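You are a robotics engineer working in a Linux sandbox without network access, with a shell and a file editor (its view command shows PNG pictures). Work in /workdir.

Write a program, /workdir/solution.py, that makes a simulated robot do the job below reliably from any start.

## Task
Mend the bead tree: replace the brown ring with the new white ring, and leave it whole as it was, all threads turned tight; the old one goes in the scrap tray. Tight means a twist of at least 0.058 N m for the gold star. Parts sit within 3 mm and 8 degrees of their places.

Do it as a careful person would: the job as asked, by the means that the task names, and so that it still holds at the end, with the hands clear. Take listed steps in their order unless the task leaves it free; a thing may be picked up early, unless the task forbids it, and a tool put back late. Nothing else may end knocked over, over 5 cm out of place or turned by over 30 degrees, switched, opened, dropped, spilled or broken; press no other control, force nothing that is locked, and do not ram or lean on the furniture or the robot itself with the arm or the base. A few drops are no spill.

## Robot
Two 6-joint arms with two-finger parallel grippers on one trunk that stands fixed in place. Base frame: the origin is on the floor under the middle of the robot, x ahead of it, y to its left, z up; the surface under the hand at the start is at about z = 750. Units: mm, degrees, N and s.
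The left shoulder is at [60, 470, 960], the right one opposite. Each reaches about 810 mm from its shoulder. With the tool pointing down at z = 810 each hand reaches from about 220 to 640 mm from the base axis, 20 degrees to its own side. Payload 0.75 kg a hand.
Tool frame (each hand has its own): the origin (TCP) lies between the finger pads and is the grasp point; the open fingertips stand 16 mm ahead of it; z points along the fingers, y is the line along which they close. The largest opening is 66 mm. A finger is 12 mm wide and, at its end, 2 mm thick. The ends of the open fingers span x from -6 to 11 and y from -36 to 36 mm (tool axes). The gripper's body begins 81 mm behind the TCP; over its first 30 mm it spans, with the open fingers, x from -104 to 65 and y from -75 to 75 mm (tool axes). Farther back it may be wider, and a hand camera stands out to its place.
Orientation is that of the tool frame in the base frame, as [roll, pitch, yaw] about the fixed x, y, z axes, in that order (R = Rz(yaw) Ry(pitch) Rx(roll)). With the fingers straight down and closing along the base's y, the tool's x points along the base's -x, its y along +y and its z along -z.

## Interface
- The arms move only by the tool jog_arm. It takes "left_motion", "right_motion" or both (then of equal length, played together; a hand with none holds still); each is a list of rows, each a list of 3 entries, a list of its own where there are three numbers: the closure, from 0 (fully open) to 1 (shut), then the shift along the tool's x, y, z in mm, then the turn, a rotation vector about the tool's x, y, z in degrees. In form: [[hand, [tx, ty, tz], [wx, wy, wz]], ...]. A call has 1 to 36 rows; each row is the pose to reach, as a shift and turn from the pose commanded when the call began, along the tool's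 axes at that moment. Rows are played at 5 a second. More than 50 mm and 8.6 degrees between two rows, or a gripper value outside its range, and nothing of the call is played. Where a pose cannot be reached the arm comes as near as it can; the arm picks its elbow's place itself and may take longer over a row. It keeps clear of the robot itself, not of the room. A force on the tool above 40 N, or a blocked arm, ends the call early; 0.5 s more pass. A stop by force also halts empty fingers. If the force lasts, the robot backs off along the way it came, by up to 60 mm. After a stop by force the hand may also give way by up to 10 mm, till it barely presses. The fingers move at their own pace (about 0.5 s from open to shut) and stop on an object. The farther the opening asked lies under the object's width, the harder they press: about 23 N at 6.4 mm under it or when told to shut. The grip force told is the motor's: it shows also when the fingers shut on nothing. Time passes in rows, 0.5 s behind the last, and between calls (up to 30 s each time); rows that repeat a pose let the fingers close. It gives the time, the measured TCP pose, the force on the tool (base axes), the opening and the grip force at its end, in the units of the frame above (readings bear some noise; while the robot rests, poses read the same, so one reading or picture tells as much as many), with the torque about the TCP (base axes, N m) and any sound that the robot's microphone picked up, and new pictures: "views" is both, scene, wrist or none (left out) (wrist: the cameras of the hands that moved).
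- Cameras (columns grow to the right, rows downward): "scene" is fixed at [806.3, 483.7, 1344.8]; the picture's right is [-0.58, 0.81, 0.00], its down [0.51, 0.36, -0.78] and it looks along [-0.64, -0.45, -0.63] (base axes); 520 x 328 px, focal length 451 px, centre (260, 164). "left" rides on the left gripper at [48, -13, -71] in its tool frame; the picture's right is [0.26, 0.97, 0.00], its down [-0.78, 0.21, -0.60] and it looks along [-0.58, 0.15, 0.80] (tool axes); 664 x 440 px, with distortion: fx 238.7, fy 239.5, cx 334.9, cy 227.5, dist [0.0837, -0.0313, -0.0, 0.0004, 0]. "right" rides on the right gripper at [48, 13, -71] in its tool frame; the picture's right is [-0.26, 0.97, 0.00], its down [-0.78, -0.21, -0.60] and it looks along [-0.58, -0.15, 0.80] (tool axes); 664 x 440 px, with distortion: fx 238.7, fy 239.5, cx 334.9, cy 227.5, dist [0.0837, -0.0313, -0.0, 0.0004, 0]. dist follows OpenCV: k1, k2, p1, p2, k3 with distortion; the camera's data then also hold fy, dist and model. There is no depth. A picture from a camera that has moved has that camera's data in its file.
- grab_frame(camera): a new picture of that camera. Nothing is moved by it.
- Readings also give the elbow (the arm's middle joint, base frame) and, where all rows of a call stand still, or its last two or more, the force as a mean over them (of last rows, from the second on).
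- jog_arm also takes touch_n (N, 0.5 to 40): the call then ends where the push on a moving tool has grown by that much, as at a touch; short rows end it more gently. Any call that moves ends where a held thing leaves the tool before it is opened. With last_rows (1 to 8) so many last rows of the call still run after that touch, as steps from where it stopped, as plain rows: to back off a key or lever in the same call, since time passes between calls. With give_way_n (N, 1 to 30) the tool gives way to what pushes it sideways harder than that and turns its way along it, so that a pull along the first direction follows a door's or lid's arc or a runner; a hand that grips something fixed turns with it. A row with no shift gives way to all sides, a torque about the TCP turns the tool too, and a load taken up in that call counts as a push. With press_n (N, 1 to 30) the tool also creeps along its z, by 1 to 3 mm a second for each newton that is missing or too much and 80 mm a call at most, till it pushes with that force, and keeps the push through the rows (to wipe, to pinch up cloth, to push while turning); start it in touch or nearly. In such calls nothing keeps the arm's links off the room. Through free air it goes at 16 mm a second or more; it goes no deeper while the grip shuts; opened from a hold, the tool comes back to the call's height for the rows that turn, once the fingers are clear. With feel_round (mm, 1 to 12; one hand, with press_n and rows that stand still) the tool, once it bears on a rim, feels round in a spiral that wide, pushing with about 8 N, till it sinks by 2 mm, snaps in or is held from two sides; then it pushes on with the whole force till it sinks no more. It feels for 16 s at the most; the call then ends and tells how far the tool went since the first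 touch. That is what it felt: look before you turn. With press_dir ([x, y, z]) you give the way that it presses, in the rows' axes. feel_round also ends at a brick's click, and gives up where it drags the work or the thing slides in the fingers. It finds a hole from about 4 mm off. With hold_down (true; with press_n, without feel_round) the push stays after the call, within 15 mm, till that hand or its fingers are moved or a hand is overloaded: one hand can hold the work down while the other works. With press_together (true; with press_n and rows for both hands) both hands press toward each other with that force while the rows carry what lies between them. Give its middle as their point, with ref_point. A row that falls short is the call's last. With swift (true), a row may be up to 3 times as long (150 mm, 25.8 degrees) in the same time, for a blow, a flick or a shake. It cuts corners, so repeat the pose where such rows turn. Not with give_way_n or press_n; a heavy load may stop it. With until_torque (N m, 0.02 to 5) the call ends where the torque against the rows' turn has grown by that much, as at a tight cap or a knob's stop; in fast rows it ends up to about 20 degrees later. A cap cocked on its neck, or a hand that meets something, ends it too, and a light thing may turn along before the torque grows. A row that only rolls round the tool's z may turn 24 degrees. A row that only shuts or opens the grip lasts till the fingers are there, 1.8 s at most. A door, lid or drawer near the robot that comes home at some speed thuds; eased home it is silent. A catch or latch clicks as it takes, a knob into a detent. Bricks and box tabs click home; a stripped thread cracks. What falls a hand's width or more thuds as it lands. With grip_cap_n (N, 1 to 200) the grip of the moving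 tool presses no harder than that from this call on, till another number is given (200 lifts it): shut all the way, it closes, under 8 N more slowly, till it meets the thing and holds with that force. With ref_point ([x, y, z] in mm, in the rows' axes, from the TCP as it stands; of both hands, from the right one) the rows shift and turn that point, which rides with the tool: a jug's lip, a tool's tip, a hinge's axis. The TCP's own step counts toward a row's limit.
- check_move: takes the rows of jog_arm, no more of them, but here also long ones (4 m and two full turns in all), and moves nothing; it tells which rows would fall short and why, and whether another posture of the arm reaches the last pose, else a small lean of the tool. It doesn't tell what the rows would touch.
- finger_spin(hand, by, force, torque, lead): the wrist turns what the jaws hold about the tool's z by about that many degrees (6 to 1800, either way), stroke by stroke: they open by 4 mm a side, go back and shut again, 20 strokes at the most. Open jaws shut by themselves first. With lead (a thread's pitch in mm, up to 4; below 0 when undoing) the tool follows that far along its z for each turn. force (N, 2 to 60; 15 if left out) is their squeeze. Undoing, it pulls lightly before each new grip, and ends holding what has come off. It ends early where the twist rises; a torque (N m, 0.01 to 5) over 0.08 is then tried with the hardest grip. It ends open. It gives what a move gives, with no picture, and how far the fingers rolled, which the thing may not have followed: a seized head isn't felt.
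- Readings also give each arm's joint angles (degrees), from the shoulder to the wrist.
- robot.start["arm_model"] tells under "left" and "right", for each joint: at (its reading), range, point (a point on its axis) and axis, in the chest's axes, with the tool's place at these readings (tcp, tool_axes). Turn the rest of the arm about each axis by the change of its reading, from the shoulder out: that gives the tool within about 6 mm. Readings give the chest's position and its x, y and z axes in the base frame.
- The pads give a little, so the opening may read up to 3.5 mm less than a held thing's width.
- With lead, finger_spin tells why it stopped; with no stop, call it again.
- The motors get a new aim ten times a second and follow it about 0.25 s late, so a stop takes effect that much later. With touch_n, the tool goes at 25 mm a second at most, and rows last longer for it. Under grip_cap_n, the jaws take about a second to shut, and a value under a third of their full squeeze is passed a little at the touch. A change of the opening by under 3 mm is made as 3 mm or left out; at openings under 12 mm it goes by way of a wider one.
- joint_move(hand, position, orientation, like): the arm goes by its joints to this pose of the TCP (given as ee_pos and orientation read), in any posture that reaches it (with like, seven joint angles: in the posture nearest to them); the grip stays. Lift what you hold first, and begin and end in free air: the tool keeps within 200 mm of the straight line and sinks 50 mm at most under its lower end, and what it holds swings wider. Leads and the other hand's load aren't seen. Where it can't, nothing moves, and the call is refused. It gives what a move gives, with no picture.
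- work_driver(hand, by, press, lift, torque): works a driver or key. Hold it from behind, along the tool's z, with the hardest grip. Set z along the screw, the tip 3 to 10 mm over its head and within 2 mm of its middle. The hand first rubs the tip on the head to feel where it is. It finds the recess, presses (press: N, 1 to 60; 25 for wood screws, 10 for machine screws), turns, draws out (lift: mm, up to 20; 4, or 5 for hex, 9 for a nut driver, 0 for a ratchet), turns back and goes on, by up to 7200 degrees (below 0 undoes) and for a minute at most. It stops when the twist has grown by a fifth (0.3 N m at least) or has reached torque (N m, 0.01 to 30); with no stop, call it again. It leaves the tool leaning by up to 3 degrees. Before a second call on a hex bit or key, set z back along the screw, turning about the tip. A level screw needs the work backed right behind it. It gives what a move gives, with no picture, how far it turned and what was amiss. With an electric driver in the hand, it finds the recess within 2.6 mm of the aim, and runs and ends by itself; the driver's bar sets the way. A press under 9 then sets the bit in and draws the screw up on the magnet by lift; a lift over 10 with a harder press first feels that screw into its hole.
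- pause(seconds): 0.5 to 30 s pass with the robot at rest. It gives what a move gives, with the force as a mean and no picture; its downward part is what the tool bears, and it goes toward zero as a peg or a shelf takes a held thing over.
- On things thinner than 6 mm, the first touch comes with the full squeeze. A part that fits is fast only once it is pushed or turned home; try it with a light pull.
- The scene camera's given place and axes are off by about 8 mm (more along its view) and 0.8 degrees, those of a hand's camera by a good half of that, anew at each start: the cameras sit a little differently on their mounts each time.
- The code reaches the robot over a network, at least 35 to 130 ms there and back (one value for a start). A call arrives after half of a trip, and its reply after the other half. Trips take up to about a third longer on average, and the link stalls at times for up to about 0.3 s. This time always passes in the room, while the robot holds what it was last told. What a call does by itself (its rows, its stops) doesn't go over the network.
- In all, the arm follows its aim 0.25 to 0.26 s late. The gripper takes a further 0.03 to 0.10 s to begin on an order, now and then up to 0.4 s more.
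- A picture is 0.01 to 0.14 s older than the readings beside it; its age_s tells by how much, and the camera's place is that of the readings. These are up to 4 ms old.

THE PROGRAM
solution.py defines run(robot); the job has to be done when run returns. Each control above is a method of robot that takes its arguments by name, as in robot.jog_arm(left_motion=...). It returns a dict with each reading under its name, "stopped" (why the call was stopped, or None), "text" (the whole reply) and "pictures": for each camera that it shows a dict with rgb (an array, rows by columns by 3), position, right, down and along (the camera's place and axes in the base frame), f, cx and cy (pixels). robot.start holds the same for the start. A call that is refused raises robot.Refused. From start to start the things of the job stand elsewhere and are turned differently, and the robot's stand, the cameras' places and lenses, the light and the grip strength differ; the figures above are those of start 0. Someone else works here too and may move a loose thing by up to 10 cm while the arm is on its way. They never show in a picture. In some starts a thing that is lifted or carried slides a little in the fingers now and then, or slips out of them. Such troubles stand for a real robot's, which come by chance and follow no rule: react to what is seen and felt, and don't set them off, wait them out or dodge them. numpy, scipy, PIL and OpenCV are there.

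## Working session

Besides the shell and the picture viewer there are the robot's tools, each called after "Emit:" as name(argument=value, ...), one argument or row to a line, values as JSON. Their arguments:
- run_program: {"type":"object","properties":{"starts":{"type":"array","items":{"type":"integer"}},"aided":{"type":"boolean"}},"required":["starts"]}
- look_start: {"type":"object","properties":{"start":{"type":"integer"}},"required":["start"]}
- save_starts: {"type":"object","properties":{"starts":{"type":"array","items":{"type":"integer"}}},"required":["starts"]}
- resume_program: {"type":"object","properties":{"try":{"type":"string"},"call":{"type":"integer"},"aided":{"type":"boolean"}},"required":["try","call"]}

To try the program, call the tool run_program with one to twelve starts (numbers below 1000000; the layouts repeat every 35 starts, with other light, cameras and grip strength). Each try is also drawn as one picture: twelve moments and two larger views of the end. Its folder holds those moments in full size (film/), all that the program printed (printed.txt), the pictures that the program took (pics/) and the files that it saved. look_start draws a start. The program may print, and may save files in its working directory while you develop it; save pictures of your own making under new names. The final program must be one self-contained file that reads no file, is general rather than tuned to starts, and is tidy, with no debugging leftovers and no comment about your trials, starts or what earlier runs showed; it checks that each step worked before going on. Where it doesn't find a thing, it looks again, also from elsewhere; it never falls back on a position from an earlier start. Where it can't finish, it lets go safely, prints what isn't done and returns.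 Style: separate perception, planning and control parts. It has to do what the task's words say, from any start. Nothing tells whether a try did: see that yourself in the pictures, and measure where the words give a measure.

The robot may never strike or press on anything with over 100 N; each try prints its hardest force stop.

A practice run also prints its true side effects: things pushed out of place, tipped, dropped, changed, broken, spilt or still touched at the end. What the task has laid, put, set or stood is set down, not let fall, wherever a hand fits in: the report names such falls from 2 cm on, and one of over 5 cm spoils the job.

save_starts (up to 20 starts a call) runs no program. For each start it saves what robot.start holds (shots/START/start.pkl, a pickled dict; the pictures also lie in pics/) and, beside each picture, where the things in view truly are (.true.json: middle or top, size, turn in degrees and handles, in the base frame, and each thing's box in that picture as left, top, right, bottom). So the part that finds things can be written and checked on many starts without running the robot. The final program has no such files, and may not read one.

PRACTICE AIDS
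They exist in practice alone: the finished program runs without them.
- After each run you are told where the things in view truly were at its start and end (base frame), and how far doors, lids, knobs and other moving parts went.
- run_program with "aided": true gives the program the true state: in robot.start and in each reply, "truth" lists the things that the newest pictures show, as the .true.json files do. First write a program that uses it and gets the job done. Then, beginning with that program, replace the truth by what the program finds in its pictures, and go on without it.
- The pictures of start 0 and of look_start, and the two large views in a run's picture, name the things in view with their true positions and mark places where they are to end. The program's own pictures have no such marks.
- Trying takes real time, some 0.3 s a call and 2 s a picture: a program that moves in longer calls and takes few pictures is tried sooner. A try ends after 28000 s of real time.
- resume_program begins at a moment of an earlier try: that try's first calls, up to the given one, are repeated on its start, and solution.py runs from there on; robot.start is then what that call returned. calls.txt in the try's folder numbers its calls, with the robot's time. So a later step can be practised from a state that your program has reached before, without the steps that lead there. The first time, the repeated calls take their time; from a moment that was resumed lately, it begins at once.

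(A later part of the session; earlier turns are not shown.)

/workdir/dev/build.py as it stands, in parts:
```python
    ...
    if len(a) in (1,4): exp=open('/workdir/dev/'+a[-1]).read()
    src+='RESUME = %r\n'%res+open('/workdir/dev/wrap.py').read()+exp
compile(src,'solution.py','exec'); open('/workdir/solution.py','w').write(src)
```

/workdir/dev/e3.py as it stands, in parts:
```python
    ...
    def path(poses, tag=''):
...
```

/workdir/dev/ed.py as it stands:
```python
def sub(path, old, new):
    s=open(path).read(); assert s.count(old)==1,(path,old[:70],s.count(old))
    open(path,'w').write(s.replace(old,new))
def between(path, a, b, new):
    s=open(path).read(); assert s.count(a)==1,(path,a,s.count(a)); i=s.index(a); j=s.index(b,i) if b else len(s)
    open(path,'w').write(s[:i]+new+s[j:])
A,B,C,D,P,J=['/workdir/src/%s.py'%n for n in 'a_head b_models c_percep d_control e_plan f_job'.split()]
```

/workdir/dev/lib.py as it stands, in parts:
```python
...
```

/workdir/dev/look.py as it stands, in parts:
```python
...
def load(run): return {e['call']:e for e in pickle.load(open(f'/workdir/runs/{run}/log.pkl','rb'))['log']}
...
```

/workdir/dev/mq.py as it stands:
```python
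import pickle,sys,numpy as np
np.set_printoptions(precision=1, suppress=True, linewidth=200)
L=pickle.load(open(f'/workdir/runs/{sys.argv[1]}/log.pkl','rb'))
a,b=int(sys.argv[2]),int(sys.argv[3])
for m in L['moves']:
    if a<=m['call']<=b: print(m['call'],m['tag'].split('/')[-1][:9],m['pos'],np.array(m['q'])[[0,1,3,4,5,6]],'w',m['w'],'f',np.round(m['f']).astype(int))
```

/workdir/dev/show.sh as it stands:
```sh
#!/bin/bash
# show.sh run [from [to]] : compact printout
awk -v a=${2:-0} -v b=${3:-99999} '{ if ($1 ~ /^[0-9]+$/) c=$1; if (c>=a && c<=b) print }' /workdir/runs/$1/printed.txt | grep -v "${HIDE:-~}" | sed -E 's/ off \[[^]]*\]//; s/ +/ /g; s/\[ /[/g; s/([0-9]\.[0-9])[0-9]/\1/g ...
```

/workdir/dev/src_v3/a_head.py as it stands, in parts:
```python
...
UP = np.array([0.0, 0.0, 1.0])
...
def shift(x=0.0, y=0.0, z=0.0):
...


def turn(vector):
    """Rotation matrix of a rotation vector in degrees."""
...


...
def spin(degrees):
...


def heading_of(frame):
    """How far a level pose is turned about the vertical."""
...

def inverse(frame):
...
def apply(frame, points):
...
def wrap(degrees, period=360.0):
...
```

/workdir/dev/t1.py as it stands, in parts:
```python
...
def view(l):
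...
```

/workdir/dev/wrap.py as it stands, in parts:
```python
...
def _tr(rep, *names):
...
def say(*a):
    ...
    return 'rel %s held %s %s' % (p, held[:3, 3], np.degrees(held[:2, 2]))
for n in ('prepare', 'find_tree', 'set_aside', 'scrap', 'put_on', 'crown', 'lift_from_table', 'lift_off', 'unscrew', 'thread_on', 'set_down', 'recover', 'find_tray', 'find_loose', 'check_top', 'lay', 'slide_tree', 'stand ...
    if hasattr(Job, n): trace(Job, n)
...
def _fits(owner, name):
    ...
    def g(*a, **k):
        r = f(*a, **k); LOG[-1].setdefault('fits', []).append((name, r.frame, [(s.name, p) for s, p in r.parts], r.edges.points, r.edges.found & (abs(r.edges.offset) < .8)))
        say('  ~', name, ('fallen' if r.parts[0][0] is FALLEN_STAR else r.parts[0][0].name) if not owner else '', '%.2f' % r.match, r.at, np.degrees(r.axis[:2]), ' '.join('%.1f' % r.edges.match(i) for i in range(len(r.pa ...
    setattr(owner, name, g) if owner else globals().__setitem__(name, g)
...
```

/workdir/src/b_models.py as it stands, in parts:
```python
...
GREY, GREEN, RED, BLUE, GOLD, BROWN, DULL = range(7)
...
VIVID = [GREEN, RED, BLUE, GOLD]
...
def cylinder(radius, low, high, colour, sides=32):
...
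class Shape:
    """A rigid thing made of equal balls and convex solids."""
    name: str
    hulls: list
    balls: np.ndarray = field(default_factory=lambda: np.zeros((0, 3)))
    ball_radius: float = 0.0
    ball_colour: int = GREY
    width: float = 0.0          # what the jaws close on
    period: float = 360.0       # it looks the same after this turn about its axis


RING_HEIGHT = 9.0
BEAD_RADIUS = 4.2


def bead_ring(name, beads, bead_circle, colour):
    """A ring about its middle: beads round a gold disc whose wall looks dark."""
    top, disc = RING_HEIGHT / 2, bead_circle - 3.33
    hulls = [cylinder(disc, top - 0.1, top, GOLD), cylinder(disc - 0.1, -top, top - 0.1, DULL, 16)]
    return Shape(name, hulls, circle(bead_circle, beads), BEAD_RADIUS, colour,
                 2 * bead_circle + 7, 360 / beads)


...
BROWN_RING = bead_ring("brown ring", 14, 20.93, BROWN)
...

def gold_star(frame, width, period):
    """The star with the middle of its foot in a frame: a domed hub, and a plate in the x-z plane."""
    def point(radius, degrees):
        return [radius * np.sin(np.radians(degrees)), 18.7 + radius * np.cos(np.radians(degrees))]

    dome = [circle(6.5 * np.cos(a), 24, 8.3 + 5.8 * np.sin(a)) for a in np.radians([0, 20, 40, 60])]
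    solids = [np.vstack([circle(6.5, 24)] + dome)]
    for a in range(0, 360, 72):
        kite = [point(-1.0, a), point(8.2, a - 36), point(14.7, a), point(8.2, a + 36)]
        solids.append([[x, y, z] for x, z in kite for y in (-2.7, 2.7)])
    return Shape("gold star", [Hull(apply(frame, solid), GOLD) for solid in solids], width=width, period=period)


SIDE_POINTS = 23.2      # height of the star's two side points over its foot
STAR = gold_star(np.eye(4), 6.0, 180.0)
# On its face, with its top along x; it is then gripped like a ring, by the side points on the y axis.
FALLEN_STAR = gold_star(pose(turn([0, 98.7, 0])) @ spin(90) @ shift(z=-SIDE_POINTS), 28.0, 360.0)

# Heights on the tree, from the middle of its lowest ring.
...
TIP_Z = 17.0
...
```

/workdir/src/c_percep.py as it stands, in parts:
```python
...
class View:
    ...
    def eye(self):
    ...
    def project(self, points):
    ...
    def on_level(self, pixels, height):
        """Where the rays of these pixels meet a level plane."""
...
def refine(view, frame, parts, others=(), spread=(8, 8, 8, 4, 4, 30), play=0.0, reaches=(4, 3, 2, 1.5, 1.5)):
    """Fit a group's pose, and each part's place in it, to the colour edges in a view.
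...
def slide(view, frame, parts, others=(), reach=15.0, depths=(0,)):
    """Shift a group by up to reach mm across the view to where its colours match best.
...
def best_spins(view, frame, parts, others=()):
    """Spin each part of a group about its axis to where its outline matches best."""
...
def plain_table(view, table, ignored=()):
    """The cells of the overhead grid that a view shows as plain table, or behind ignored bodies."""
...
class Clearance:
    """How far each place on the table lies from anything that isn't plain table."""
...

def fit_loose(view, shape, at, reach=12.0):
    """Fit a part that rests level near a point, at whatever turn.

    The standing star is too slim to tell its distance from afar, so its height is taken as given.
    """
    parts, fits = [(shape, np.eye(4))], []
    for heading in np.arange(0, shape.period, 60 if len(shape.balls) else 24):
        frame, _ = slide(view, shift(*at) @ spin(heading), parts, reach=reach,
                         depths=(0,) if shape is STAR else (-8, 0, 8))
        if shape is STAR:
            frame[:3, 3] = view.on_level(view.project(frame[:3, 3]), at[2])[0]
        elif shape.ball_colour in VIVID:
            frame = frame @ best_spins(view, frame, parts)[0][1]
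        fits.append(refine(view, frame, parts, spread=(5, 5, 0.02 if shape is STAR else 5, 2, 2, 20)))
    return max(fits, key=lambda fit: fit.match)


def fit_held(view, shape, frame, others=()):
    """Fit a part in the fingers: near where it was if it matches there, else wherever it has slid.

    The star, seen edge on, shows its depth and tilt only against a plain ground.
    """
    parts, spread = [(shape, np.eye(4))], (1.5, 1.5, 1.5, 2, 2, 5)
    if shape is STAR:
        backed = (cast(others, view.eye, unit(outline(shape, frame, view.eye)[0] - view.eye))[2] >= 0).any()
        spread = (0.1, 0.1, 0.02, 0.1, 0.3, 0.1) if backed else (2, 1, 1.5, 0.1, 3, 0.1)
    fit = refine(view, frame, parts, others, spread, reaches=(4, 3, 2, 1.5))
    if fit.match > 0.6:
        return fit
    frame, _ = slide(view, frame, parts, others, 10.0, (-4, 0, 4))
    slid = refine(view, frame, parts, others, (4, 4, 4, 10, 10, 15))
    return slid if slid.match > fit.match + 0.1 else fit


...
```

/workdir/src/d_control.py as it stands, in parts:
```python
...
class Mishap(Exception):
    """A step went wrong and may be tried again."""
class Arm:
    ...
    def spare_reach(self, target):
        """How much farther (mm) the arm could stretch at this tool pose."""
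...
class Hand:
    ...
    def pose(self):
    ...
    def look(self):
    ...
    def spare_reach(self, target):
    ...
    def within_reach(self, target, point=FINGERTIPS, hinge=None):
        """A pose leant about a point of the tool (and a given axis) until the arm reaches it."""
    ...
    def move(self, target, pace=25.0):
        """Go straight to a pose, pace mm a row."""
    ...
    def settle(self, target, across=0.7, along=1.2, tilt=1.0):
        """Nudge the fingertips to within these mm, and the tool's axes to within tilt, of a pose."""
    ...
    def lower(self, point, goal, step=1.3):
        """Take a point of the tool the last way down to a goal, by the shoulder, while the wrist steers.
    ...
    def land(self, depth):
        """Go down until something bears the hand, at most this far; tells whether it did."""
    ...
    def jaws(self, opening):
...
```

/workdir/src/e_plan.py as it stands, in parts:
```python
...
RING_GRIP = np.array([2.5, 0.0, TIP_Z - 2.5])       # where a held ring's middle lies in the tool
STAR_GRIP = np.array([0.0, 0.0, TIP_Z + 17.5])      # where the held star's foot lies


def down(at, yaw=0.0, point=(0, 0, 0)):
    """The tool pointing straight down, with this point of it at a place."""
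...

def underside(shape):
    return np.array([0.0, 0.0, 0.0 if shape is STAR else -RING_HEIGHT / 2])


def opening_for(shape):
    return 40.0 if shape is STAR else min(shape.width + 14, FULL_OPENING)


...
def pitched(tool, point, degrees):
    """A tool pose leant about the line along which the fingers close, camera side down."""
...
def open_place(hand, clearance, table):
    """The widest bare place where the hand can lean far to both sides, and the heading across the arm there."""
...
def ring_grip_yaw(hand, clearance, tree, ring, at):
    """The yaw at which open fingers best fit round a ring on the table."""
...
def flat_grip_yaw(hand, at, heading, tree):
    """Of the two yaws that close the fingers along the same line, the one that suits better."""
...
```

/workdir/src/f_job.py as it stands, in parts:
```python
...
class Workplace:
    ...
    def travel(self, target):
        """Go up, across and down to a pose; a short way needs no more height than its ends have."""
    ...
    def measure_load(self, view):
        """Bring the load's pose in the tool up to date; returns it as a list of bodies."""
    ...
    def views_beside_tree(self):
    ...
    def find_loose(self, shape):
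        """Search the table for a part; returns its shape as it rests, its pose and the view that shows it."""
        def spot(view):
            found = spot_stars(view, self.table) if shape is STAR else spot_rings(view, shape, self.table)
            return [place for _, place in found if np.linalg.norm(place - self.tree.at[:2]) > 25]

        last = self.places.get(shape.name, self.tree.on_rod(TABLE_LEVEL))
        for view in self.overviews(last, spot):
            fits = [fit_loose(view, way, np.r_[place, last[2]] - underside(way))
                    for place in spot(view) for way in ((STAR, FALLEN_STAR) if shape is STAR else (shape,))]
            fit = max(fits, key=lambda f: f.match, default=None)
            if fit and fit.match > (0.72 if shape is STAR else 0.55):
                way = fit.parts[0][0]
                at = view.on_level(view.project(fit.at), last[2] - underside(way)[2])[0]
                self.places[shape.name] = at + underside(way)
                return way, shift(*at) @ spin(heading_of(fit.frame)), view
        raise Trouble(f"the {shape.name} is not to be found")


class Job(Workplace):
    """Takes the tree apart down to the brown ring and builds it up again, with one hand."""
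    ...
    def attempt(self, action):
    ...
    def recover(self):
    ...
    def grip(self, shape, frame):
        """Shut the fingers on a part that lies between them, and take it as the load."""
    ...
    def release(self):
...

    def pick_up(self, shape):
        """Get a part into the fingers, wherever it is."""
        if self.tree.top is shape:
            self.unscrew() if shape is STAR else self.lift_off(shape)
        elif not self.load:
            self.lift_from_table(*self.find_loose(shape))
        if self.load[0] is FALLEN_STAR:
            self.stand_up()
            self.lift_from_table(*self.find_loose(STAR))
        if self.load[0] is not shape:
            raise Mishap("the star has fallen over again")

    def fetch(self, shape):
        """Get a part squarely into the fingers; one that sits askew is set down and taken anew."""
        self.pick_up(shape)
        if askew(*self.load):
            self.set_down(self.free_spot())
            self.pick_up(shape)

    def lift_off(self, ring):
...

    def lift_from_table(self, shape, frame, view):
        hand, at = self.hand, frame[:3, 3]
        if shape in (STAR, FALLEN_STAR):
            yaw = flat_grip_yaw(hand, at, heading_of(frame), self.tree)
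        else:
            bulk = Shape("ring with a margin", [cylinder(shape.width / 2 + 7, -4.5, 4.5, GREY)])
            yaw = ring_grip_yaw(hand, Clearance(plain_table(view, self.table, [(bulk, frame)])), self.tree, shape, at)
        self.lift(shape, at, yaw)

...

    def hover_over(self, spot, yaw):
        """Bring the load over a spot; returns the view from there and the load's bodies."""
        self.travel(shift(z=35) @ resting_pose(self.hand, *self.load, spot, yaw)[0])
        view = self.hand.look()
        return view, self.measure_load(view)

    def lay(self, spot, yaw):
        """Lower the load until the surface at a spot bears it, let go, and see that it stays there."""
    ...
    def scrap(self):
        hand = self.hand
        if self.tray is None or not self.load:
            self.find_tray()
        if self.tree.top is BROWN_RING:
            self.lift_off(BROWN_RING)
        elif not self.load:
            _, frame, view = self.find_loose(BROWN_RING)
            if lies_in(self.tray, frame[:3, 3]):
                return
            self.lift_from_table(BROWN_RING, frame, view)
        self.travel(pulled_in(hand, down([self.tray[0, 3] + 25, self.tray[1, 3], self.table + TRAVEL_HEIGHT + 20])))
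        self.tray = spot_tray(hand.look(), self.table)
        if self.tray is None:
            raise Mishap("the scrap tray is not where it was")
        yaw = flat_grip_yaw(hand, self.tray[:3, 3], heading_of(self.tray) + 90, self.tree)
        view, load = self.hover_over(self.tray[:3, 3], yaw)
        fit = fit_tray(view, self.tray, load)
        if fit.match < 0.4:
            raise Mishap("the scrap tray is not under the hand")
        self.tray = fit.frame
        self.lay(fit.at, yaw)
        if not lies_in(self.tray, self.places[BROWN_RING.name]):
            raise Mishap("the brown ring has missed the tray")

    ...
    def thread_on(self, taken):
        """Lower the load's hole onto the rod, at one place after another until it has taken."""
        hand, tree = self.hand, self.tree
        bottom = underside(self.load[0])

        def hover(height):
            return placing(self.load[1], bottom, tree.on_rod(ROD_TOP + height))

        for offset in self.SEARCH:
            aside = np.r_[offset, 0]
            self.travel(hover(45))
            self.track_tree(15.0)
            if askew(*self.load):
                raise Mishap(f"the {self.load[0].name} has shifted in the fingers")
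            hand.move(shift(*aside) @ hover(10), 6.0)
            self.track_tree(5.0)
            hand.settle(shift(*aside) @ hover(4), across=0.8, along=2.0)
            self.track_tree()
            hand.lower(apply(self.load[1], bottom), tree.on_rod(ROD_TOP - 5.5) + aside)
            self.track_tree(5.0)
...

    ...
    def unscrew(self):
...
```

```bash
cd /workdir; HIDE=xx W=150 dev/show.sh 032_start0 | grep -v "fit_loose.* 0\.[0-4] " | head -120
```

```text
 155 258 recover
 159 264 check_top
 161 268 ~ survey 0.7 [490.2 176.6 785.1] [0.8 -0.1] 0.7 0.7 0.6 0.8 0.8 0.2
 161 268 ~ survey 0.6 [490.3 176.6 784.9] [0.1 -0.1] 0.7 0.7 0.6 0.8 0.8 0.2
 161 268 find_loose:star
 163 272 ~ fit_loose star 0.6 [477.6 270.6 746.5] [8.0 1.5] 
 163 272 ~ fit_loose fallen 0.8 [491.1 271.3 745.5] [1.7 1.4 ] 
 163 272 lift_from_table:star
 167 281 ~ fit_loose fallen 0.9 [490.6 273.4 749.2] [0.5 4.2] 
 169 285 ~ fit_loose fallen 0.9 [490.3 273.2 750.8] [2.1 3.8] 
 171 288 ~ fit_loose fallen 0.8 [490.1 273.3 751.5] [1.7 4.4] 
 176 295 lowered False felt [1. -0.0]
 177 296 grip 27.4 [4. 0. 15.2] star [483, 271, 756] y100 t99
 179 299 ~ fit_held fallen 0.8 [486.5 277.6 760.9] [3.1 5.0] 
 179 299 stand_up
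 191 328 ~ fit_held fallen 0.8 [426.8 504.6 785.3] [0.6 -0.3] 
 191 328 lay
 197 336 lowered False felt [1.2 0.3]
 197 336 release [427.9 504.7 748.6 ] table 746.6 star [430, 499, 756] y-161 t96
 201 342 ~ fit_loose fallen 0.8 [427.8 504.7 752.1] [-4.9 1.1 ] 
 205 348 ~ fit_loose fallen 0.7 [440.1 500.6 756. ] [-3.8 -1.8] 
 207 353 ~ fit_loose fallen 0.8 [437.9 502.2 756.7] [-4.9 -0.4] 
 209 356 ~ fit_loose fallen 0.8 [437.7 502.6 757.2] [-6.5 1.0] 
 211 359 lowered False felt [1.1 0.3]
Trying again: the fingers missed the star
 212 360 recover
 215 366 find_loose:star
 217 372 ~ fit_loose fallen 0.7 [438.8 493.6 743.7] [-0.9 -2.8] 
 217 372 lift_from_table:star
 221 382 ~ fit_loose fallen 0.9 [436.8 497.5 749.8] [-3.5 2.9] 
 223 386 ~ fit_loose fallen 0.8 [436.8 497.1 751.5] [-2.6 3.0] 
 225 390 ~ fit_loose fallen 0.8 [436.8 497.4 752.2] [-3.1 2.6] 
 228 394 lowered True felt [0.5 -0.0]
 229 395 grip 27.4 [2.8 0. 14.4] star [435, 491, 755] y162 t99
 231 398 ~ fit_held fallen 0.7 [434.1 497.8 764.0] [-3.1 2.7] 
 231 398 stand_up
 243 427 ~ fit_held fallen 0.8 [427.8 508.8 785.3] [-0.1 0.3] 
 243 427 lay
 249 435 lowered False felt [1.0 0.4]
 249 435 release [428.8 510.8 748.1] table 746.6 star [431, 504, 756] y-167 t97
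 253 441 ~ fit_loose fallen 0.8 [428.3 510.7 751.7] [-4.2 0.6] 
 257 448 ~ fit_loose fallen 0.7 [441.4 506.4 755.8] [5.0 -1.5] 
 259 452 ~ fit_loose fallen 0.9 [438.5 507.5 756.9] [-5.2 1.9] 
 261 456 ~ fit_loose fallen 0.8 [438.0 508.1 757.2] [-5.9 0.8] 
 263 459 lowered False felt [1.0 0.0]
Trying again: the fingers missed the star
 264 460 recover
 267 466 find_loose:star
 269 472 ~ fit_loose star 0.5 [428.8 485.0 747.1] [-9.0 7.3 ] 
 269 472 ~ fit_loose fallen 0.8 [437.3 497.6 742.6] [-1.0 -2.9] 
 269 472 lift_from_table:star
 273 481 ~ fit_loose fallen 0.9 [435.1 501.2 749.9] [-3.2 2.5] 
 275 485 ~ fit_loose fallen 0.9 [434.8 500.8 751.5] [-2.4 2.9] 
 277 489 ~ fit_loose fallen 0.8 [435.1 501.2 752.1] [-3.3 2.7] 
 279 492 lowered True felt [0.4 0.1]
 280 493 grip 27.4 [2.1 0. 14.6] star [432, 494, 755] y158 t99
 282 496 ~ fit_held fallen 0.8 [433.5 500.3 764.5] [-3.2 2.9] 
 282 496 stand_up
 294 526 ~ fit_held fallen 0.8 [428.6 512. 786.3] [-0.3 1.8] 
 294 526 lay
 300 534 lowered False felt [1.3 0.2]
 300 534 release [428.4 514.3 748.4] table 746.6 star [430, 508, 756] y-166 t96
 304 540 ~ fit_loose fallen 0.8 [427.9 514.1 751.5] [-4.3 0.3] 
 308 546 ~ fit_loose fallen 0.8 [441.1 510.3 755.9] [4.2 -1.2] 
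 310 550 ~ fit_loose fallen 0.9 [438.4 511.1 756.9] [-5.4 2.4] 
 312 554 ~ fit_loose fallen 0.7 [437.7 511.9 757.7] [-3.0 -2.7 ] 
 318 562 lowered False felt [1.0 0.0]
Trying again: the fingers missed the star
 319 563 recover
 322 569 find_loose:star
 324 575 ~ fit_loose star 0.5 [421.0 479.9 747.0] [-1.9 7.5] 
 324 575 ~ fit_loose fallen 0.7 [437.5 478.9 739.8] [2.6 -0.0] 
 324 575 lift_from_table:star
 328 583 ~ fit_loose fallen 0.7 [433.8 484.4 750. ] [1.1 -2.8] 
 330 587 ~ fit_loose fallen 0.8 [434.0 484.8 751.0] [2.1 -4.6] 
 332 591 ~ fit_loose fallen 0.8 [433.5 484.7 752.2] [3.8 -5.6] 
 334 594 lowered True felt [0.5 0.1]
 335 595 grip 27.4 [2.1 0. 14.6] star [427, 486, 756] y98 t98
 337 598 ~ fit_held fallen 0.8 [432.3 487.1 765.6] [3.4 -6.3] 
 337 598 stand_up
 349 626 ~ fit_held fallen 0.8 [421.5 471.8 786.1] [0.8 -0.1] 
 349 626 lay
 356 636 lowered False felt [1.0 0.4]
 356 636 release [423.8 471.2 747.3] table 746.6 star [425, 461, 758] y-168 t98
 360 642 ~ fit_loose fallen 0.8 [423.5 472.6 749.6] [2.4 2.1] 
 364 648 ~ fit_loose fallen 0.8 [436.5 463.1 755.2] [3.5 -1.6] 
 366 652 ~ fit_loose fallen 0.8 [433.9 465.3 756.7] [-4.7 0.4] 
 368 656 ~ fit_loose fallen 0.7 [433.6 466.2 757.3] [-2.4 -1.7] 
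 386 678 lowered False felt [1.2 0.2]
 387 679 grip 27.1 [0.1 0. 17.7] star [427, 463, 756] y-177 t96
 389 682 ~ fit_held fallen 0.8 [435.7 465.8 769.9] [-5. -1.3] 
 397 698 lowered False felt [1.1 0.2]
 397 698 release [398.9 599.5 771.8] table 746.6 star [404, 583, 768] y-174 t24
 400 703 find_loose:star
 403 712 ~ fit_loose star 1.0 [401.0 574.4 746.5] [-2.1 1.7] 
 403 712 lift_from_table:star
 407 720 ~ fit_loose star 0.9 [398.3 578.4 746.5] [0.2 -0.4] 
 409 723 ~ fit_loose star 0.9 [399.1 578.9 746.5] [0.2 -0.3] 
 411 726 ~ fit_loose star 0.9 [399.3 579.0 746.5] [1.3 -0.6] 
 414 730 lowered True felt [0.4 0.0]
 415 732 grip 5.6 [0.0 0. 33.9] star [398, 581, 767] y-174 t1
 417 735 ~ fit_held star 0.7 [397.4 579.1 759.4] [0.4 0.2] 
 417 735 GOT star [-0.2 0.2 33.8] star [396, 580, 780] y-174 t1
 422 747 recover
 426 753 check_top
 428 758 ~ survey 0.7 [489.9 176.9 784.9] [0.8 -0.3] 0.8 0.7 0.6 0.8 0.8 0.2
 428 758 ~ survey 0.6 [490.1 176.8 784.6] [-0.1 -0.4] 0.8 0.7 0.6 0.8 0.8 0.3
 428 758 find_loose:star
 431 764 ~ fit_loose star 0.9 [381.5 295.6 746.5] [-3.0 0.5] 
 431 764 lift_from_table:star
 435 773 ~ fit_loose star 0.9 [382.1 299.1 746.5] [-1.1 -0.5] 
 437 777 ~ fit_loose star 0.9 [382.5 299.3 746.5] [-0.6 -1.1] 
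 439 780 ~ fit_loose star 0.9 [382.6 298.9 746.5] [0.1 -1.2] 
 446 788 lowered True felt [0.4 -0.1]
 447 790 grip 5.6 [0.7 0. 34.6] star [383, 294, 767] y106 t1
 449 793 ~ fit_held star 0.8 [382.0 300.3 760.5] [0.5 -0.2] 
 449 793 GOT star [0.2 0.2 34.1] star [382, 295, 780] y106 t1
 454 807 recover
 458 814 check_top
 461 821 ~ survey 0.7 [490.2 176.7 784.7] [0.4 -0.0] 0.7 0.7 0.6 0.7 0.8 0.2
```

```bash
cd /workdir; HIDE=xx W=150 dev/show.sh 032_start0 461 | head -40 | cut -c1-100; python3 dev/mq.py 032_start0 202 212;python3 dev/mq.py 032_start0 383 398;  python3 dev/look.py 032_start0 210 3 209 368
```

```text
 461 821 ~ survey 0.7 [490.2 176.7 784.7] [0.4 -0.0] 0.7 0.7 0.6 0.7 0.8 0.2
 461 821 ~ survey 0.6 [490.4 176.7 784.5] [-0.3 -0.3] 0.7 0.7 0.6 0.8 0.8 0.2
 461 821 find_loose:star
 463 825 ~ fit_loose star 0.6 [461.6 369.4 746.5] [-12.5 1.9] 
 463 825 ~ fit_loose fallen 0.4 [464.1 387.3 740.0] [-0.3 1.2] 
 463 825 ~ fit_loose star 0.3 [401.4 309.9 746.5] [-2.3 -6.8] 
 463 825 ~ fit_loose fallen 0.3 [411.6 323.9 777.0] [2.3 1.7 ] 
 463 825 ~ fit_loose star 0.3 [687.4 -73.5 746.5] [-3.4 -2.9] 
 463 825 ~ fit_loose fallen 0.2 [697.3 -80.5 756.3] [0.0 0.2] 
 465 830 ~ fit_loose star 0.5 [461.1 371.6 746.6] [-3.8 -6.8] 
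 465 830 ~ fit_loose fallen 0.4 [448.4 376.3 753.8] [2.3 -0.7] 
 465 830 ~ fit_loose star 0.3 [406.5 309.9 746.5] [0.9 -4.1] 
 465 830 ~ fit_loose fallen 0.3 [407.9 323.1 779.1] [0.3 0.6] 
 465 830 ~ fit_loose star 0.7 [538.0 126.3 746.5] [0.4 0.2] 
 465 830 ~ fit_loose fallen 0.6 [553.7 129.6 752.1] [0.4 -0.4] 
 467 835 ~ fit_loose star 0.9 [458.6 368.0 746.5] [-4.5 6.8] 
 467 835 ~ fit_loose fallen 0.3 [460.1 386.0 747.7] [0.5 1.6] 
 467 835 ~ fit_loose star 0.4 [698.1 -59.1 746.5] [-3. -0.0] 
 467 835 ~ fit_loose fallen 0.4 [689.0 -43.8 763.4] [-0.7 2.5 ] 
 467 835 lift_from_table:star
 471 844 ~ fit_loose star 0.3 [464.4 360.7 746.5] [2.5 0.5] 
Trying again: the star is not where it was
 471 844 recover
 473 847 find_loose:star
 476 853 ~ fit_loose star 0.5 [463.7 363.8 746.5] [-4.1 2.8] 
 476 853 ~ fit_loose fallen 0.3 [462.9 381.9 755.8] [0.2 1.1] 
 476 853 ~ fit_loose star 0.3 [402.0 308.1 746.5] [-1.3 -1.1] 
 476 853 ~ fit_loose fallen 0.3 [412.8 316.0 771.8] [1.6 -0.0] 
 476 853 ~ fit_loose star 0.2 [687.9 -50.6 746.5] [-0.2 0.3] 
 476 853 ~ fit_loose fallen 0.5 [692.4 -60.5 756.0] [0.0 0.1] 
 478 857 ~ fit_loose star 0.5 [457.5 370.2 746.5] [-3.5 -0.2] 
 478 857 ~ fit_loose fallen 0.4 [462.9 379.8 740.5] [-0.3 -0.6] 
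 478 857 ~ fit_loose star 0.3 [409.0 308.1 746.5] [0.1 5.0] 
 478 857 ~ fit_loose fallen 0.3 [407.8 324.7 777.2] [0.7 1.0] 
 480 861 ~ fit_loose star 0.7 [459.6 364.3 746.6] [-5.7 10.9] 
 480 861 ~ fit_loose fallen 0.3 [461.6 381.8 749.7] [1.4 1.8] 
 480 861 lift_from_table:star
 484 870 ~ fit_loose star 0.3 [464.0 360.7 746.5] [2.7 0.0] 
Trying again: the star is not where it was
 484 870 recover
202 stand_up [425.3, 507.8, 791.4] [ -7.2  26.1 109.5   3.   52.5  96.2] w 42.2 f [ 1  1 -6]
203 stand_up [424.2, 507.7, 801.9] [ -7.2  24.5 109.5   2.9  54.2  96.2] w 42.2 f [ 0  1 -5]
204 stand_up [420.8, 542.3, 807.3] [-29.9  28.2 112.3  42.5  60.5  47. ] w 42.2 f [-3 -2  2]
205 stand_up [420.9, 542.4, 807.3] [-29.9  28.2 112.3  42.5  60.5  47. ] w 42.2 f [-3 -3  2]
206 stand_up [435.8, 518.0, 787.4] [-25.7  30.1 114.1  48.2  53.7  49.9] w 42.2 f [2 2 3]
207 stand_up [435.6, 517.9, 787.2] [-25.7  30.1 114.2  48.2  53.7  49.9] w 42.2 f [2 2 3]
208 stand_up [434.3, 513.5, 772.4] [-25.2  32.1 114.7  49.9  51.8  48.2] w 42.2 f [2 2 5]
209 stand_up [434.1, 513.3, 772.2] [-25.2  32.2 114.7  49.9  51.8  48.2] w 42.2 f [2 2 3]
210 lower [434.3, 513.3, 772.0] [-25.1  32.2 114.8  50.   51.7  48.4] w 41.9 f [-1  1  6]
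211 lower [434.9, 513.3, 771.7] [-25.3  32.3 114.8  50.7  51.8  48.2] w 41.2 f [-4  1 11]
212 grip:gold [436.7, 514.0, 771.6] [-25.4  32.5 114.6  51.1  51.6  48.2] w 16.5 f [-4 -1  8]
383 stand_up [432.2, 477.0, 772.0] [-19.7  32.  115.2  49.2  52.   47.5] w 42.2 f [-4  0  5]
384 stand_up [432.1, 476.8, 771.9] [-19.7  32.  115.1  49.3  52.1  47.1] w 42.6 f [-4 -2  4]
385 lower [432.2, 476.8, 771.9] [-19.7  32.  115.1  49.3  52.1  47.1] w 42.6 f [-4 -2  8]
386 lower [432.4, 476.9, 771.9] [-19.9  32.1 115.1  49.6  52.3  47. ] w 42.2 f [-5 -1 12]
387 grip:gold [433.6, 476.9, 771.7] [-19.9  32.2 115.   49.9  52.2  46.9] w 27.1 f [4 1 8]
388 stand_up [433.2, 476.6, 783.8] [-19.9  30.3 115.1  48.7  53.6  48.4] w 27.1 f [ 7  3 -8]
389 stand_up [433.1, 476.4, 783.9] [-19.9  30.3 115.1  48.7  53.6  48.4] w 27.1 f [ 7  4 -7]
390 stand_up [432.0, 475.9, 890.6] [-19.8  15.4 112.6  41.2  66.2  63.3] w 27.1 f [ 2  1 -5]
391 stand_up [402.7, 579.8, 894.1] [  7.5  20.6 113.4 -51.9  77.2 133.8] w 27.1 f [3 0 2]
392 stand_up [400.0, 580.0, 790.1] [  7.4  36.2 113.8 -55.8  67.8 146.7] w 27.1 f [-8  0  5]
393 lower [400.1, 580.1, 787.2] [  7.4  36.6 113.7 -55.9  67.6 146.9] w 27.1 f [-5  0  3]
394 lower [400.2, 579.8, 785.0] [  7.4  36.9 113.7 -56.   67.2 146.9] w 27.1 f [-4  0  4]
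395 lower [401.2, 580.9, 784.4] [  7.4  37.  113.7 -56.6  67.1 146.9] w 27.1 f [ 0 -1  6]
396 lower [401.5, 580.6, 781.9] [  7.4  37.4 113.7 -56.7  66.7 147. ] w 25.1 f [-2  0  7]
397 lower [401.6, 580.8, 781.9] [  7.4  37.4 113.7 -56.8  66.7 147. ] w 25.1 f [-4 -2 11]
398 stand_up [401.6, 580.9, 781.9] [  7.4  37.4 113.7 -56.8  66.8 147. ] w 25.1 f [-1  1  0]
209 [434.1 513.3 772.2] 0.017
368 [433.1 477.9 772.8] 0.024
```

View /workdir/runs/032_start0/film.png

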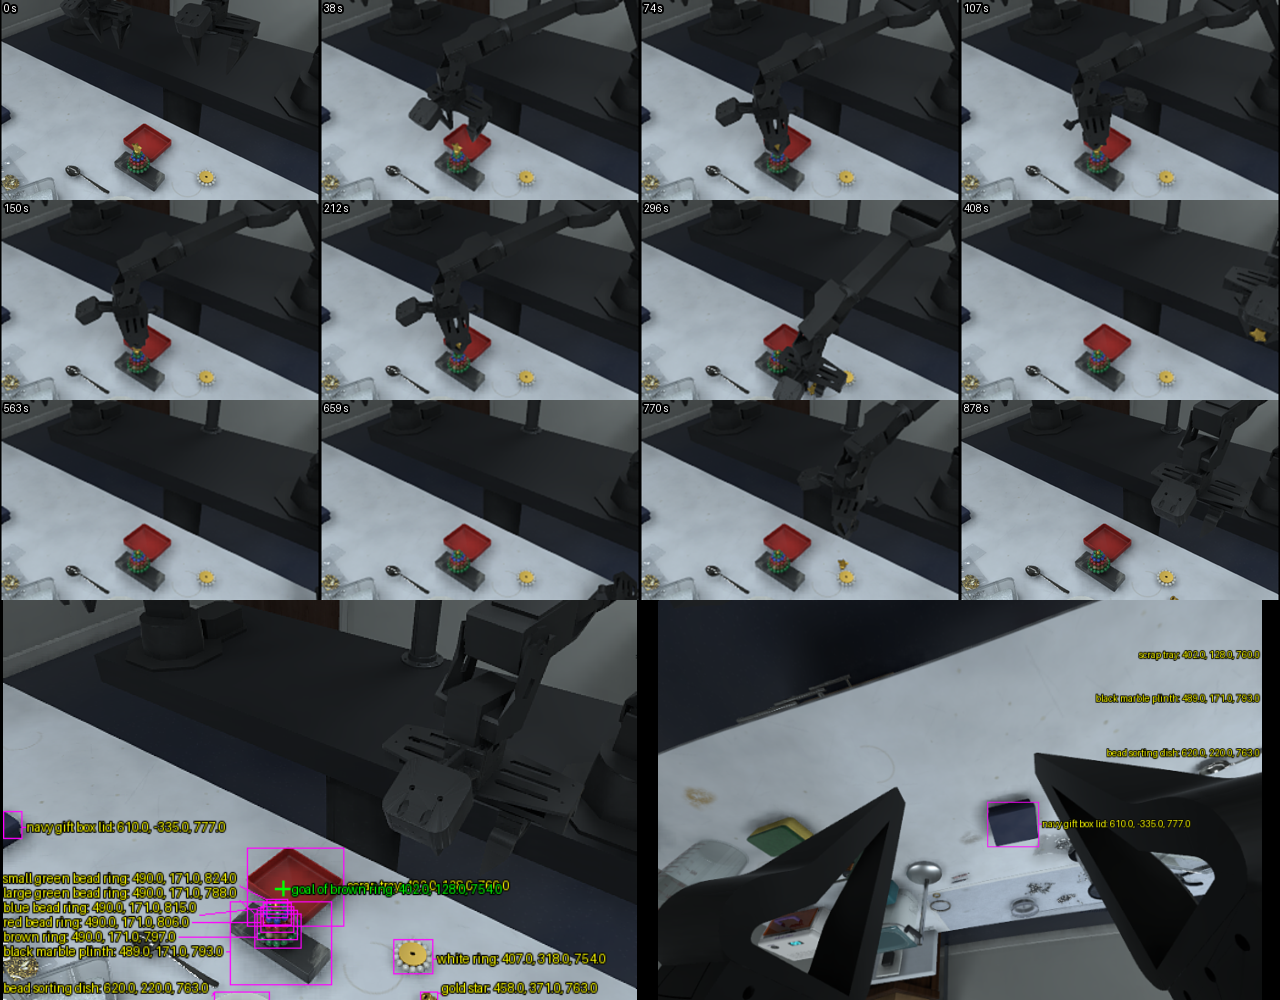

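```bash
cd /workdir; python3 dev/look.py 032_start0 210 2 209 368 389; python3 - <<'E'
import sys; sys.path.insert(0,'/workdir/dev')
exec(open('/workdir/dev/look.py').read())
L=load('032_start0')
for c in (201,205,207,209,364,366,368,389,463,471):
    e=L[c]; tr=[x for x in e['truth'] if x['name']=='gold star']; F=e.get('fits')
    print(c,[(t['centre'],t['yaw'],t['tilt']) for t in tr], F and (F[0][1][:3,3], F[0][1][:3,2], (inverse(e['pose'])@F[0][1])[:3,3]))
E
```

```text
209 [434.1 513.3 772.2] 0.017
368 [433.1 477.9 772.8] 0.024
389 [433.1 476.4 783.9] 0.018
201 [([430.0, 499.0, 755.0], -161.0, 99)] (array([427.81, 504.75, 752.18]), array([-0.09,  0.02,  1.  ]), array([ 4.63, -5.85, 38.54]))
205 [([430.0, 499.0, 755.0], -161.0, 99)] (array([440.13, 500.67, 756.  ]), array([-0.07, -0.03,  1.  ]), array([ 7.31, -7.08, 68.11]))
207 [([430.0, 499.0, 755.0], -161.0, 99)] (array([437.96, 502.28, 756.79]), array([-0.09, -0.01,  1.  ]), array([-4.78,  3.4 , 33.76]))
209 [([430.0, 499.0, 755.0], -161.0, 99)] (array([437.7 , 502.67, 757.28]), array([-0.11,  0.02,  0.99]), array([ 0.6 ,  0.42, 18.65]))
364 [([425.0, 462.0, 755.0], -168.0, 99)] (array([436.53, 463.16, 755.23]), array([ 0.06, -0.03,  1.  ]), array([ 13.08, -10.56,  65.85]))
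366 [([425.0, 462.0, 755.0], -168.0, 99)] (array([433.99, 465.39, 756.73]), array([-0.08,  0.01,  1.  ]), array([-5.48,  2.22, 31.79]))
368 [([425.0, 462.0, 755.0], -168.0, 99)] (array([433.62, 466.21, 757.31]), array([-0.04, -0.03,  1.  ]), array([ 0.54,  2.54, 19.23]))
389 [([426.0, 462.0, 768.0], -178.0, 96)] (array([435.79, 465.82, 769.93]), array([-0.09, -0.02,  1.  ]), array([ 0.8 , -0.03, 17.71]))
463 [([458.0, 371.0, 763.0], 116.0, 144)] (array([461.66, 369.47, 746.57]), array([-0.22,  0.03,  0.98]), array([  2.41,  45.99, 248.52]))
471 [([458.0, 371.0, 763.0], 116.0, 144)] (array([464.42, 360.71, 746.58]), array([0.04, 0.01, 1.  ]), array([-7.62,  0.89, 88.77]))
```

View /workdir/pics/m.png

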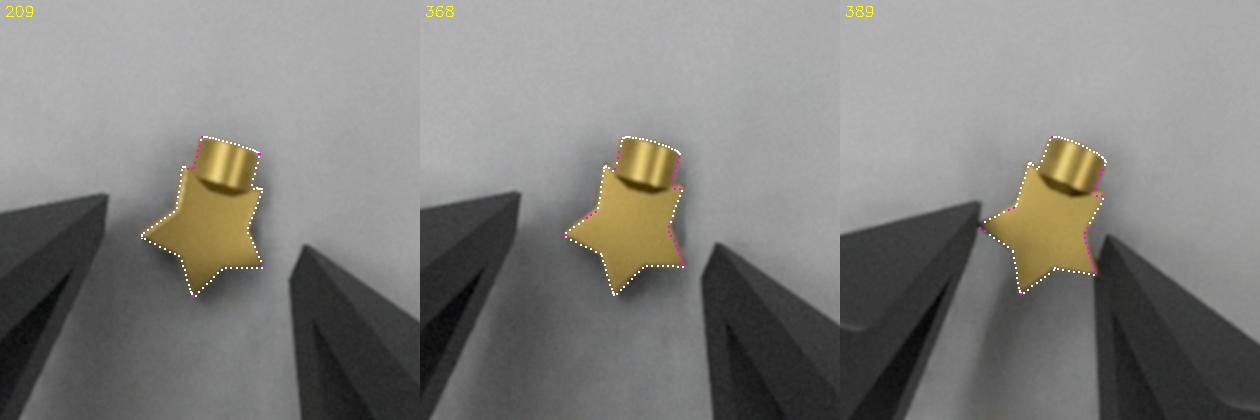

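```bash
cd /workdir; python3 - <<'E'
exec(open('/workdir/dev/ed.py').read())
sub(B,'''    period: float = 360.0       # it looks the same after this turn about its axis
''','''    period: float = 360.0       # it looks the same after this turn about its axis
    bottom: float = 0.0         # height of its underside

    @property
    def slim(self):
        return self.width < 10

    @property
    def underside(self):
        return self.bottom * UP
''')
sub(B,"2 * bead_circle + 7, 360 / beads)","2 * bead_circle + 7, 360 / beads, -top)")
sub(B,"def gold_star(frame, width, period):","def gold_star(frame, width=6.0, **more):")
sub(B,"for solid in solids], width=width, period=period)","for solid in solids], width=width, **more)")
sub(B,"STAR = gold_star(np.eye(4), 6.0, 180.0)","STAR = gold_star(np.eye(4), period=180.0)")
sub(B,"@ shift(z=-SIDE_POINTS), 28.0, 360.0)\n","""@ shift(z=-SIDE_POINTS), 28.0, bottom=-4.2)
TIPPED_STARS = [gold_star(pose(turn([0, a, 0]), 11.9 * UP) @ shift(z=-18.7)) for a in (108, 144)]  # on two points
STAR_POSTURES = [STAR, FALLEN_STAR, *TIPPED_STARS]
""")
between(P,'def underside(','def opening_for','''def grip_point(shape):
    return STAR_GRIP if shape.slim else RING_GRIP


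''')
sub(P,"return 40.0 if shape is STAR else","return 40.0 if shape.slim else")
sub(P,'''STAR_GRIP = np.array([0.0, 0.0, TIP_Z + 17.5])      # where the held star's foot lies
''','''STAR_GRIP = np.array([0.0, 0.0, TIP_Z + 17.5])      # where the held star's foot lies
CORNER_GRIP = np.array([-3.5, 0.0, TIP_Z - 3.0])    # in the pads' corner, which is lowest when the hand is pitched back
''')
import re
for f in (C,P,J,'/workdir/dev/wrap.py'):
    s=open(f).read(); s=s.replace('underside(self.load[0])','self.load[0].underside'); s=re.sub(r'\bunderside\((\w+)\)',r'\1.underside',s); open(f,'w').write(s)
between(C,'def fit_loose(','def fit_held','''def fit_loose(view, shape, at, reach=12.0):
    """Fit a part that rests level near a point, at whatever turn.

    A slim one tells little of its distance, so its height is taken as given.
    """
    parts, fits = [(shape, np.eye(4))], []
    for heading in np.arange(0, shape.period, 72 if len(shape.balls) else 24):
        frame, _ = slide(view, shift(*at) @ spin(heading), parts, reach=reach,
                         depths=(0,) if shape.slim else (-8, 0, 8))
        if shape.slim:
            frame[:3, 3] = view.on_level(view.project(frame[:3, 3]), at[2])[0]
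        elif shape.ball_colour in VIVID:
            frame = frame @ best_spins(view, frame, parts)[0][1]
        fits.append(refine(view, frame, parts, spread=(5, 5, 0.02 if shape.slim else 5, 2, 2, 20)))
    return max(fits, key=lambda fit: fit.match)


''')
sub(J,'''            return [place for _, place in found if np.linalg.norm(place - self.tree.at[:2]) > 25]
''','''            return [place for _, place in found if np.linalg.norm(place - self.tree.at[:2]) > 25
                    and self.hand.spare_reach(down([*place, self.table])) > -80]
''')
sub(J,"for way in ((STAR, FALLEN_STAR) if shape is STAR else (shape,))]","for way in (STAR_POSTURES if shape is STAR else [shape])]")
between(J,'    def pick_up(','    def fetch(','''    def pick_up(self, shape):
        """Get a part into the fingers, wherever it is and however it rests."""
        if self.tree.top is shape:
            self.unscrew() if shape is STAR else self.lift_off(shape)
        for _ in range(self.TRIES):
            if not self.load:
                self.take_from_table(*self.find_loose(shape))
            elif self.load[0] is FALLEN_STAR:
                self.stand_up()
            else:
                return
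        raise Mishap("the star does not stay upright")

''')
between(J,'    def lift_from_table(','    def hover_over(','''    def take_from_table(self, shape, frame, view):
        """Lift a loose part; a star that rests on two points is only pushed over onto its face."""
        hand, at = self.hand, frame[:3, 3]
        if shape in STAR_POSTURES:
            yaw = flat_grip_yaw(hand, at, heading_of(frame), self.tree)
        else:
            bulk = Shape("ring with a margin", [cylinder(shape.width / 2 + 7, -4.5, 4.5, GREY)])
            yaw = ring_grip_yaw(hand, Clearance(plain_table(view, self.table, [(bulk, frame)])), self.tree, shape, at)
        frame = self.straddle(shape, at, yaw, grip_point(shape))
        if shape in TIPPED_STARS:
            away = np.copysign(30, hand.pose[:3, 1] @ (at - self.tree.at))
            hand.move(hand.pose @ shift(y=away), 4.0)
        else:
            self.lift(shape, frame)

    def straddle(self, shape, at, yaw, point, pitch=0.0):
        """Bring the open fingers round a loose part, looking again at each stage; returns its pose."""
        hand = self.hand

        def grasp():
            return hand.within_reach(pitched(down(at, yaw, point), point, pitch), point)

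        hand.jaws(opening_for(shape))
        self.travel(grasp() @ shift(z=-50))
        for reach, back in ((25.0, 22.0), (6.0, 6.0), (3.0, 0.0)):
            fit = fit_loose(hand.look(), shape, at, reach)
            if fit.match < 0.55:
                raise Mishap(f"the {shape.name} is not where it was")
            at = fit.at
            if shape in STAR_POSTURES:
                yaw += wrap(heading_of(fit.frame) - yaw, 180)
            if back:
                hand.move(shift(z=back) @ grasp(), 6.0)
        hand.settle(shift(z=3.5) @ grasp(), across=0.8 if shape.slim else 1.2, along=2.5, tilt=1.2)
        hand.lower(point, at, 2.0)
        return fit.frame

    def lift(self, shape, frame):
        self.grip(shape, frame)
        self.hand.move(shift(z=15) @ self.hand.pose, 4.0)
        self.measure_load(self.hand.look())

    def stand_up(self):
        """Lay the fallen star in the open, take it with the hand pitched one way and stand it pitched the other."""
        hand, (back, forth) = self.hand, self.STANDING_UP
        plain = np.any([plain_table(view, self.table) for view in self.views_beside_tree()], axis=0)
        middle, heading = open_place(hand, Clearance(plain), self.table)
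        along = turn([0, 0, heading]) @ [60, 0, 0]
        yaw = heading if self.load[1][0, 0] < 0 else heading - 180
        self.hover_over(middle - along, yaw)
        self.lay(middle - along, yaw)
        at = self.places[STAR.name] - FALLEN_STAR.underside
        self.lift(FALLEN_STAR, self.straddle(FALLEN_STAR, at, heading, CORNER_GRIP, back))
        self.travel(pitched(down(middle + along + (SIDE_POINTS + 12) * UP, heading, CORNER_GRIP), CORNER_GRIP, forth))
        if not hand.land(22.0):
            raise Mishap("nothing bears the star")
        self.places[STAR.name] = np.r_[apply(hand.pose, CORNER_GRIP)[:2], self.table]
        self.release()
        hand.move(shift(z=10) @ hand.pose @ shift(z=-25), 6.0)

''')
sub(J,"self.lift_from_table(BROWN_RING, frame, view)","self.take_from_table(BROWN_RING, frame, view)")
W='/workdir/dev/wrap.py'
sub(W,"'lift_from_table'","'take_from_table'")
sub(W,"('fallen' if r.parts[0][0] is FALLEN_STAR else r.parts[0][0].name) if not owner","('fallen' if r.parts[0][0] is FALLEN_STAR else 'tipped' if r.parts[0][0] in TIPPED_STARS else r.parts[0][0].name) if not owner")
E
grep -n "lift_from_table\|underside" src/*.py | cut -c1-150
cat > dev/exp.py <<'E'
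def EXPERIMENT(robot):
    job = Job(robot); hand = job.hand
    hand.move(shift(z=10) @ hand.pose, 3.0)
    for k, (off, yaw, pitch, h) in enumerate([((-20, 150), 100, 25, 80), ((-60, 110), 30, 25, 80), ((0, 45), 0, 0, 140), ((-20, 170), -50, 35, 60), ((0, 120), 0, 2, 140)]):
        job.travel(pitched(down([*(job.tree.at[:2] + off), job.table + h], yaw), np.zeros(3), pitch))
        hand.closure = 0.7; hand.robot.jog_arm(**{hand.side + '_motion': [[0.7, [0, 0, 0], [0, 0, 0]]] * 3}); hand.jaws(0)
        job.recover()
        say('DROPPED', _tr(hand.reply, 'gold star'))
        job.attempt(partial(job.fetch, STAR))
        say('GOT', job.load[0].name, job.load[1][:3, 3], _tr(hand.reply, 'gold star'))
E
python3 dev/build.py 031_start0 149 2 exp.py
```

```text
src/b_models.py:48:    bottom: float = 0.0         # height of its underside
src/b_models.py:55:    def underside(self):
src/e_plan.py:43:    tool = hand.within_reach(placing(held, shape.underside, spot, yaw), apply(held, shape.underside))
src/f_job.py:16:        self.places = {}            # where the undersides of loose parts were last seen, by name
src/f_job.py:160:        """Where the middle of the load's underside is in the tree's frame."""
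src/f_job.py:162:        return apply(inverse(self.tree.frame) @ self.hand.pose @ held, shape.underside)
src/f_job.py:205:            fits = [fit_loose(view, way, np.r_[place, last[2]] - way.underside)
src/f_job.py:210:                at = view.on_level(view.project(fit.at), last[2] - way.underside[2])[0]
src/f_job.py:211:                self.places[shape.name] = at + way.underside
src/f_job.py:381:        at = self.places[STAR.name] - FALLEN_STAR.underside
src/f_job.py:403:        foot = apply(hand.pose @ self.load[1], shape.underside) - sag * UP
src/f_job.py:409:        fit = fit_loose(hand.look(), shape, foot - shape.underside)
src/f_job.py:412:        self.places[shape.name] = fit.at + shape.underside
src/f_job.py:453:        bottom = self.load[0].underside
src/f_job.py:485:            hand.move(placing(self.load[1], ring.underside, tree.on_rod(height)), 3.0)
```

Emit:
resume_program(
  try="031_start0",
  call=149,
  aided=true,
)

```text
start 0: the program ran to its end; ended at 764 s after 237 calls; force stops 0; side effects: none; picture: runs/033_start0/film.png
truly, at the start (base frame, mm): large green bead ring middle [490.0, 170.0, 788.0], turned -90.0 degrees; white ring middle [407.0, 318.0, 754.0], turned 30.0 degrees; red bead ring middle [490.0, 170.0, 806.0], turned -90.0 degrees; blue bead ring middle [490.0, 170.0, 815.0], turned -90.0 degrees; small green bead ring middle [490.0, 170.0, 824.0], turned -90.0 degrees; gold star middle [490.0, 170.0, 845.0], turned -90.0 degrees; brown ring middle [490.0, 170.0, 797.0], turned -90.0 degrees; scrap tray top [402.0, 128.0, 754.0], turned -95.0 degrees; scrap tray middle [402.0, 128.0, 760.0], turned -95.0 degrees; black marble plinth middle [490.0, 170.0, 793.0], turned -90.0 degrees; bead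 spoon middle [585.0, 80.0, 757.0], turned -85.0 degrees; tare key middle [594.0, 409.0, 768.0], slid to -0.0 (shut 0.0, open 2.0); bead sorting dish middle [620.0, 220.0, 763.0], turned -90.0 degrees; zip bag with fine gold chain middle [639.0, -158.0, 751.0], turned -90.0 degrees; steel weighing cup middle [660.0, 325.0, 770.0], turned -90.0 degrees; big-eye needle middle [734.0, 33.0, 860.0], turned -120.0 degrees
truly, at the end (base frame, mm): large green bead ring middle [489.0, 169.0, 788.0], turned -99.0 degrees; white ring middle [407.0, 318.0, 754.0], turned 30.0 degrees; red bead ring middle [489.0, 169.0, 806.0], turned -98.0 degrees; blue bead ring middle [489.0, 169.0, 815.0], turned -98.0 degrees; small green bead ring middle [489.0, 169.0, 824.0], turned -99.0 degrees; gold star middle [489.0, 221.0, 786.0], turned 179.0 degrees; brown ring middle [489.0, 169.0, 797.0], turned -99.0 degrees; black marble plinth middle [489.0, 169.0, 793.0], turned -91.0 degrees; bead sorting dish middle [620.0, 220.0, 763.0], turned -90.0 degrees; scrap tray middle [402.0, 128.0, 760.0], turned -95.0 degrees; bead spoon middle [585.0, 80.0, 757.0], turned -85.0 degrees; big-eye needle middle [734.0, 33.0, 860.0], turned -120.0 degrees; clear needle box middle [762.0, 67.0, 779.0], turned -120.0 degrees; white foam needle block middle [762.0, 66.0, 767.0], turned -120.0 degrees; zip bag with silver chain middle [697.0, -23.0, 752.0], turned -90.0 degrees; big zip bag with gold chain middle [700.0, -92.0, 759.0], turned -90.0 degrees
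truly, parts that move: tare key slides from 0 (shut) to 2 (open) mm: -0 at the start, -0 to -0 on the way, -0 at the end
222.15 746.6 ] [0.88 5.96] 
Trying again: the gold star is not where it was
Traceback (most recent call last):
  File "solution.py", line 2075, in run
    try: (EXPERIMENT or _run)(Spy(robot))
         ~~~~~~~~~~~~~~~~~~~~^^^^^^^^^^^^
  File "solution.py", line 2088, in EXPERIMENT
    job.attempt(partial(job.fetch, STAR))
    ~~~~~~~~~~~^^^^^^^^^^^^^^^^^^^^^^^^^^
  File "solution.py", line 1564, in attempt
    raise Trouble("it went wrong too often")
<run_path>.Trouble: it went wrong too often
```

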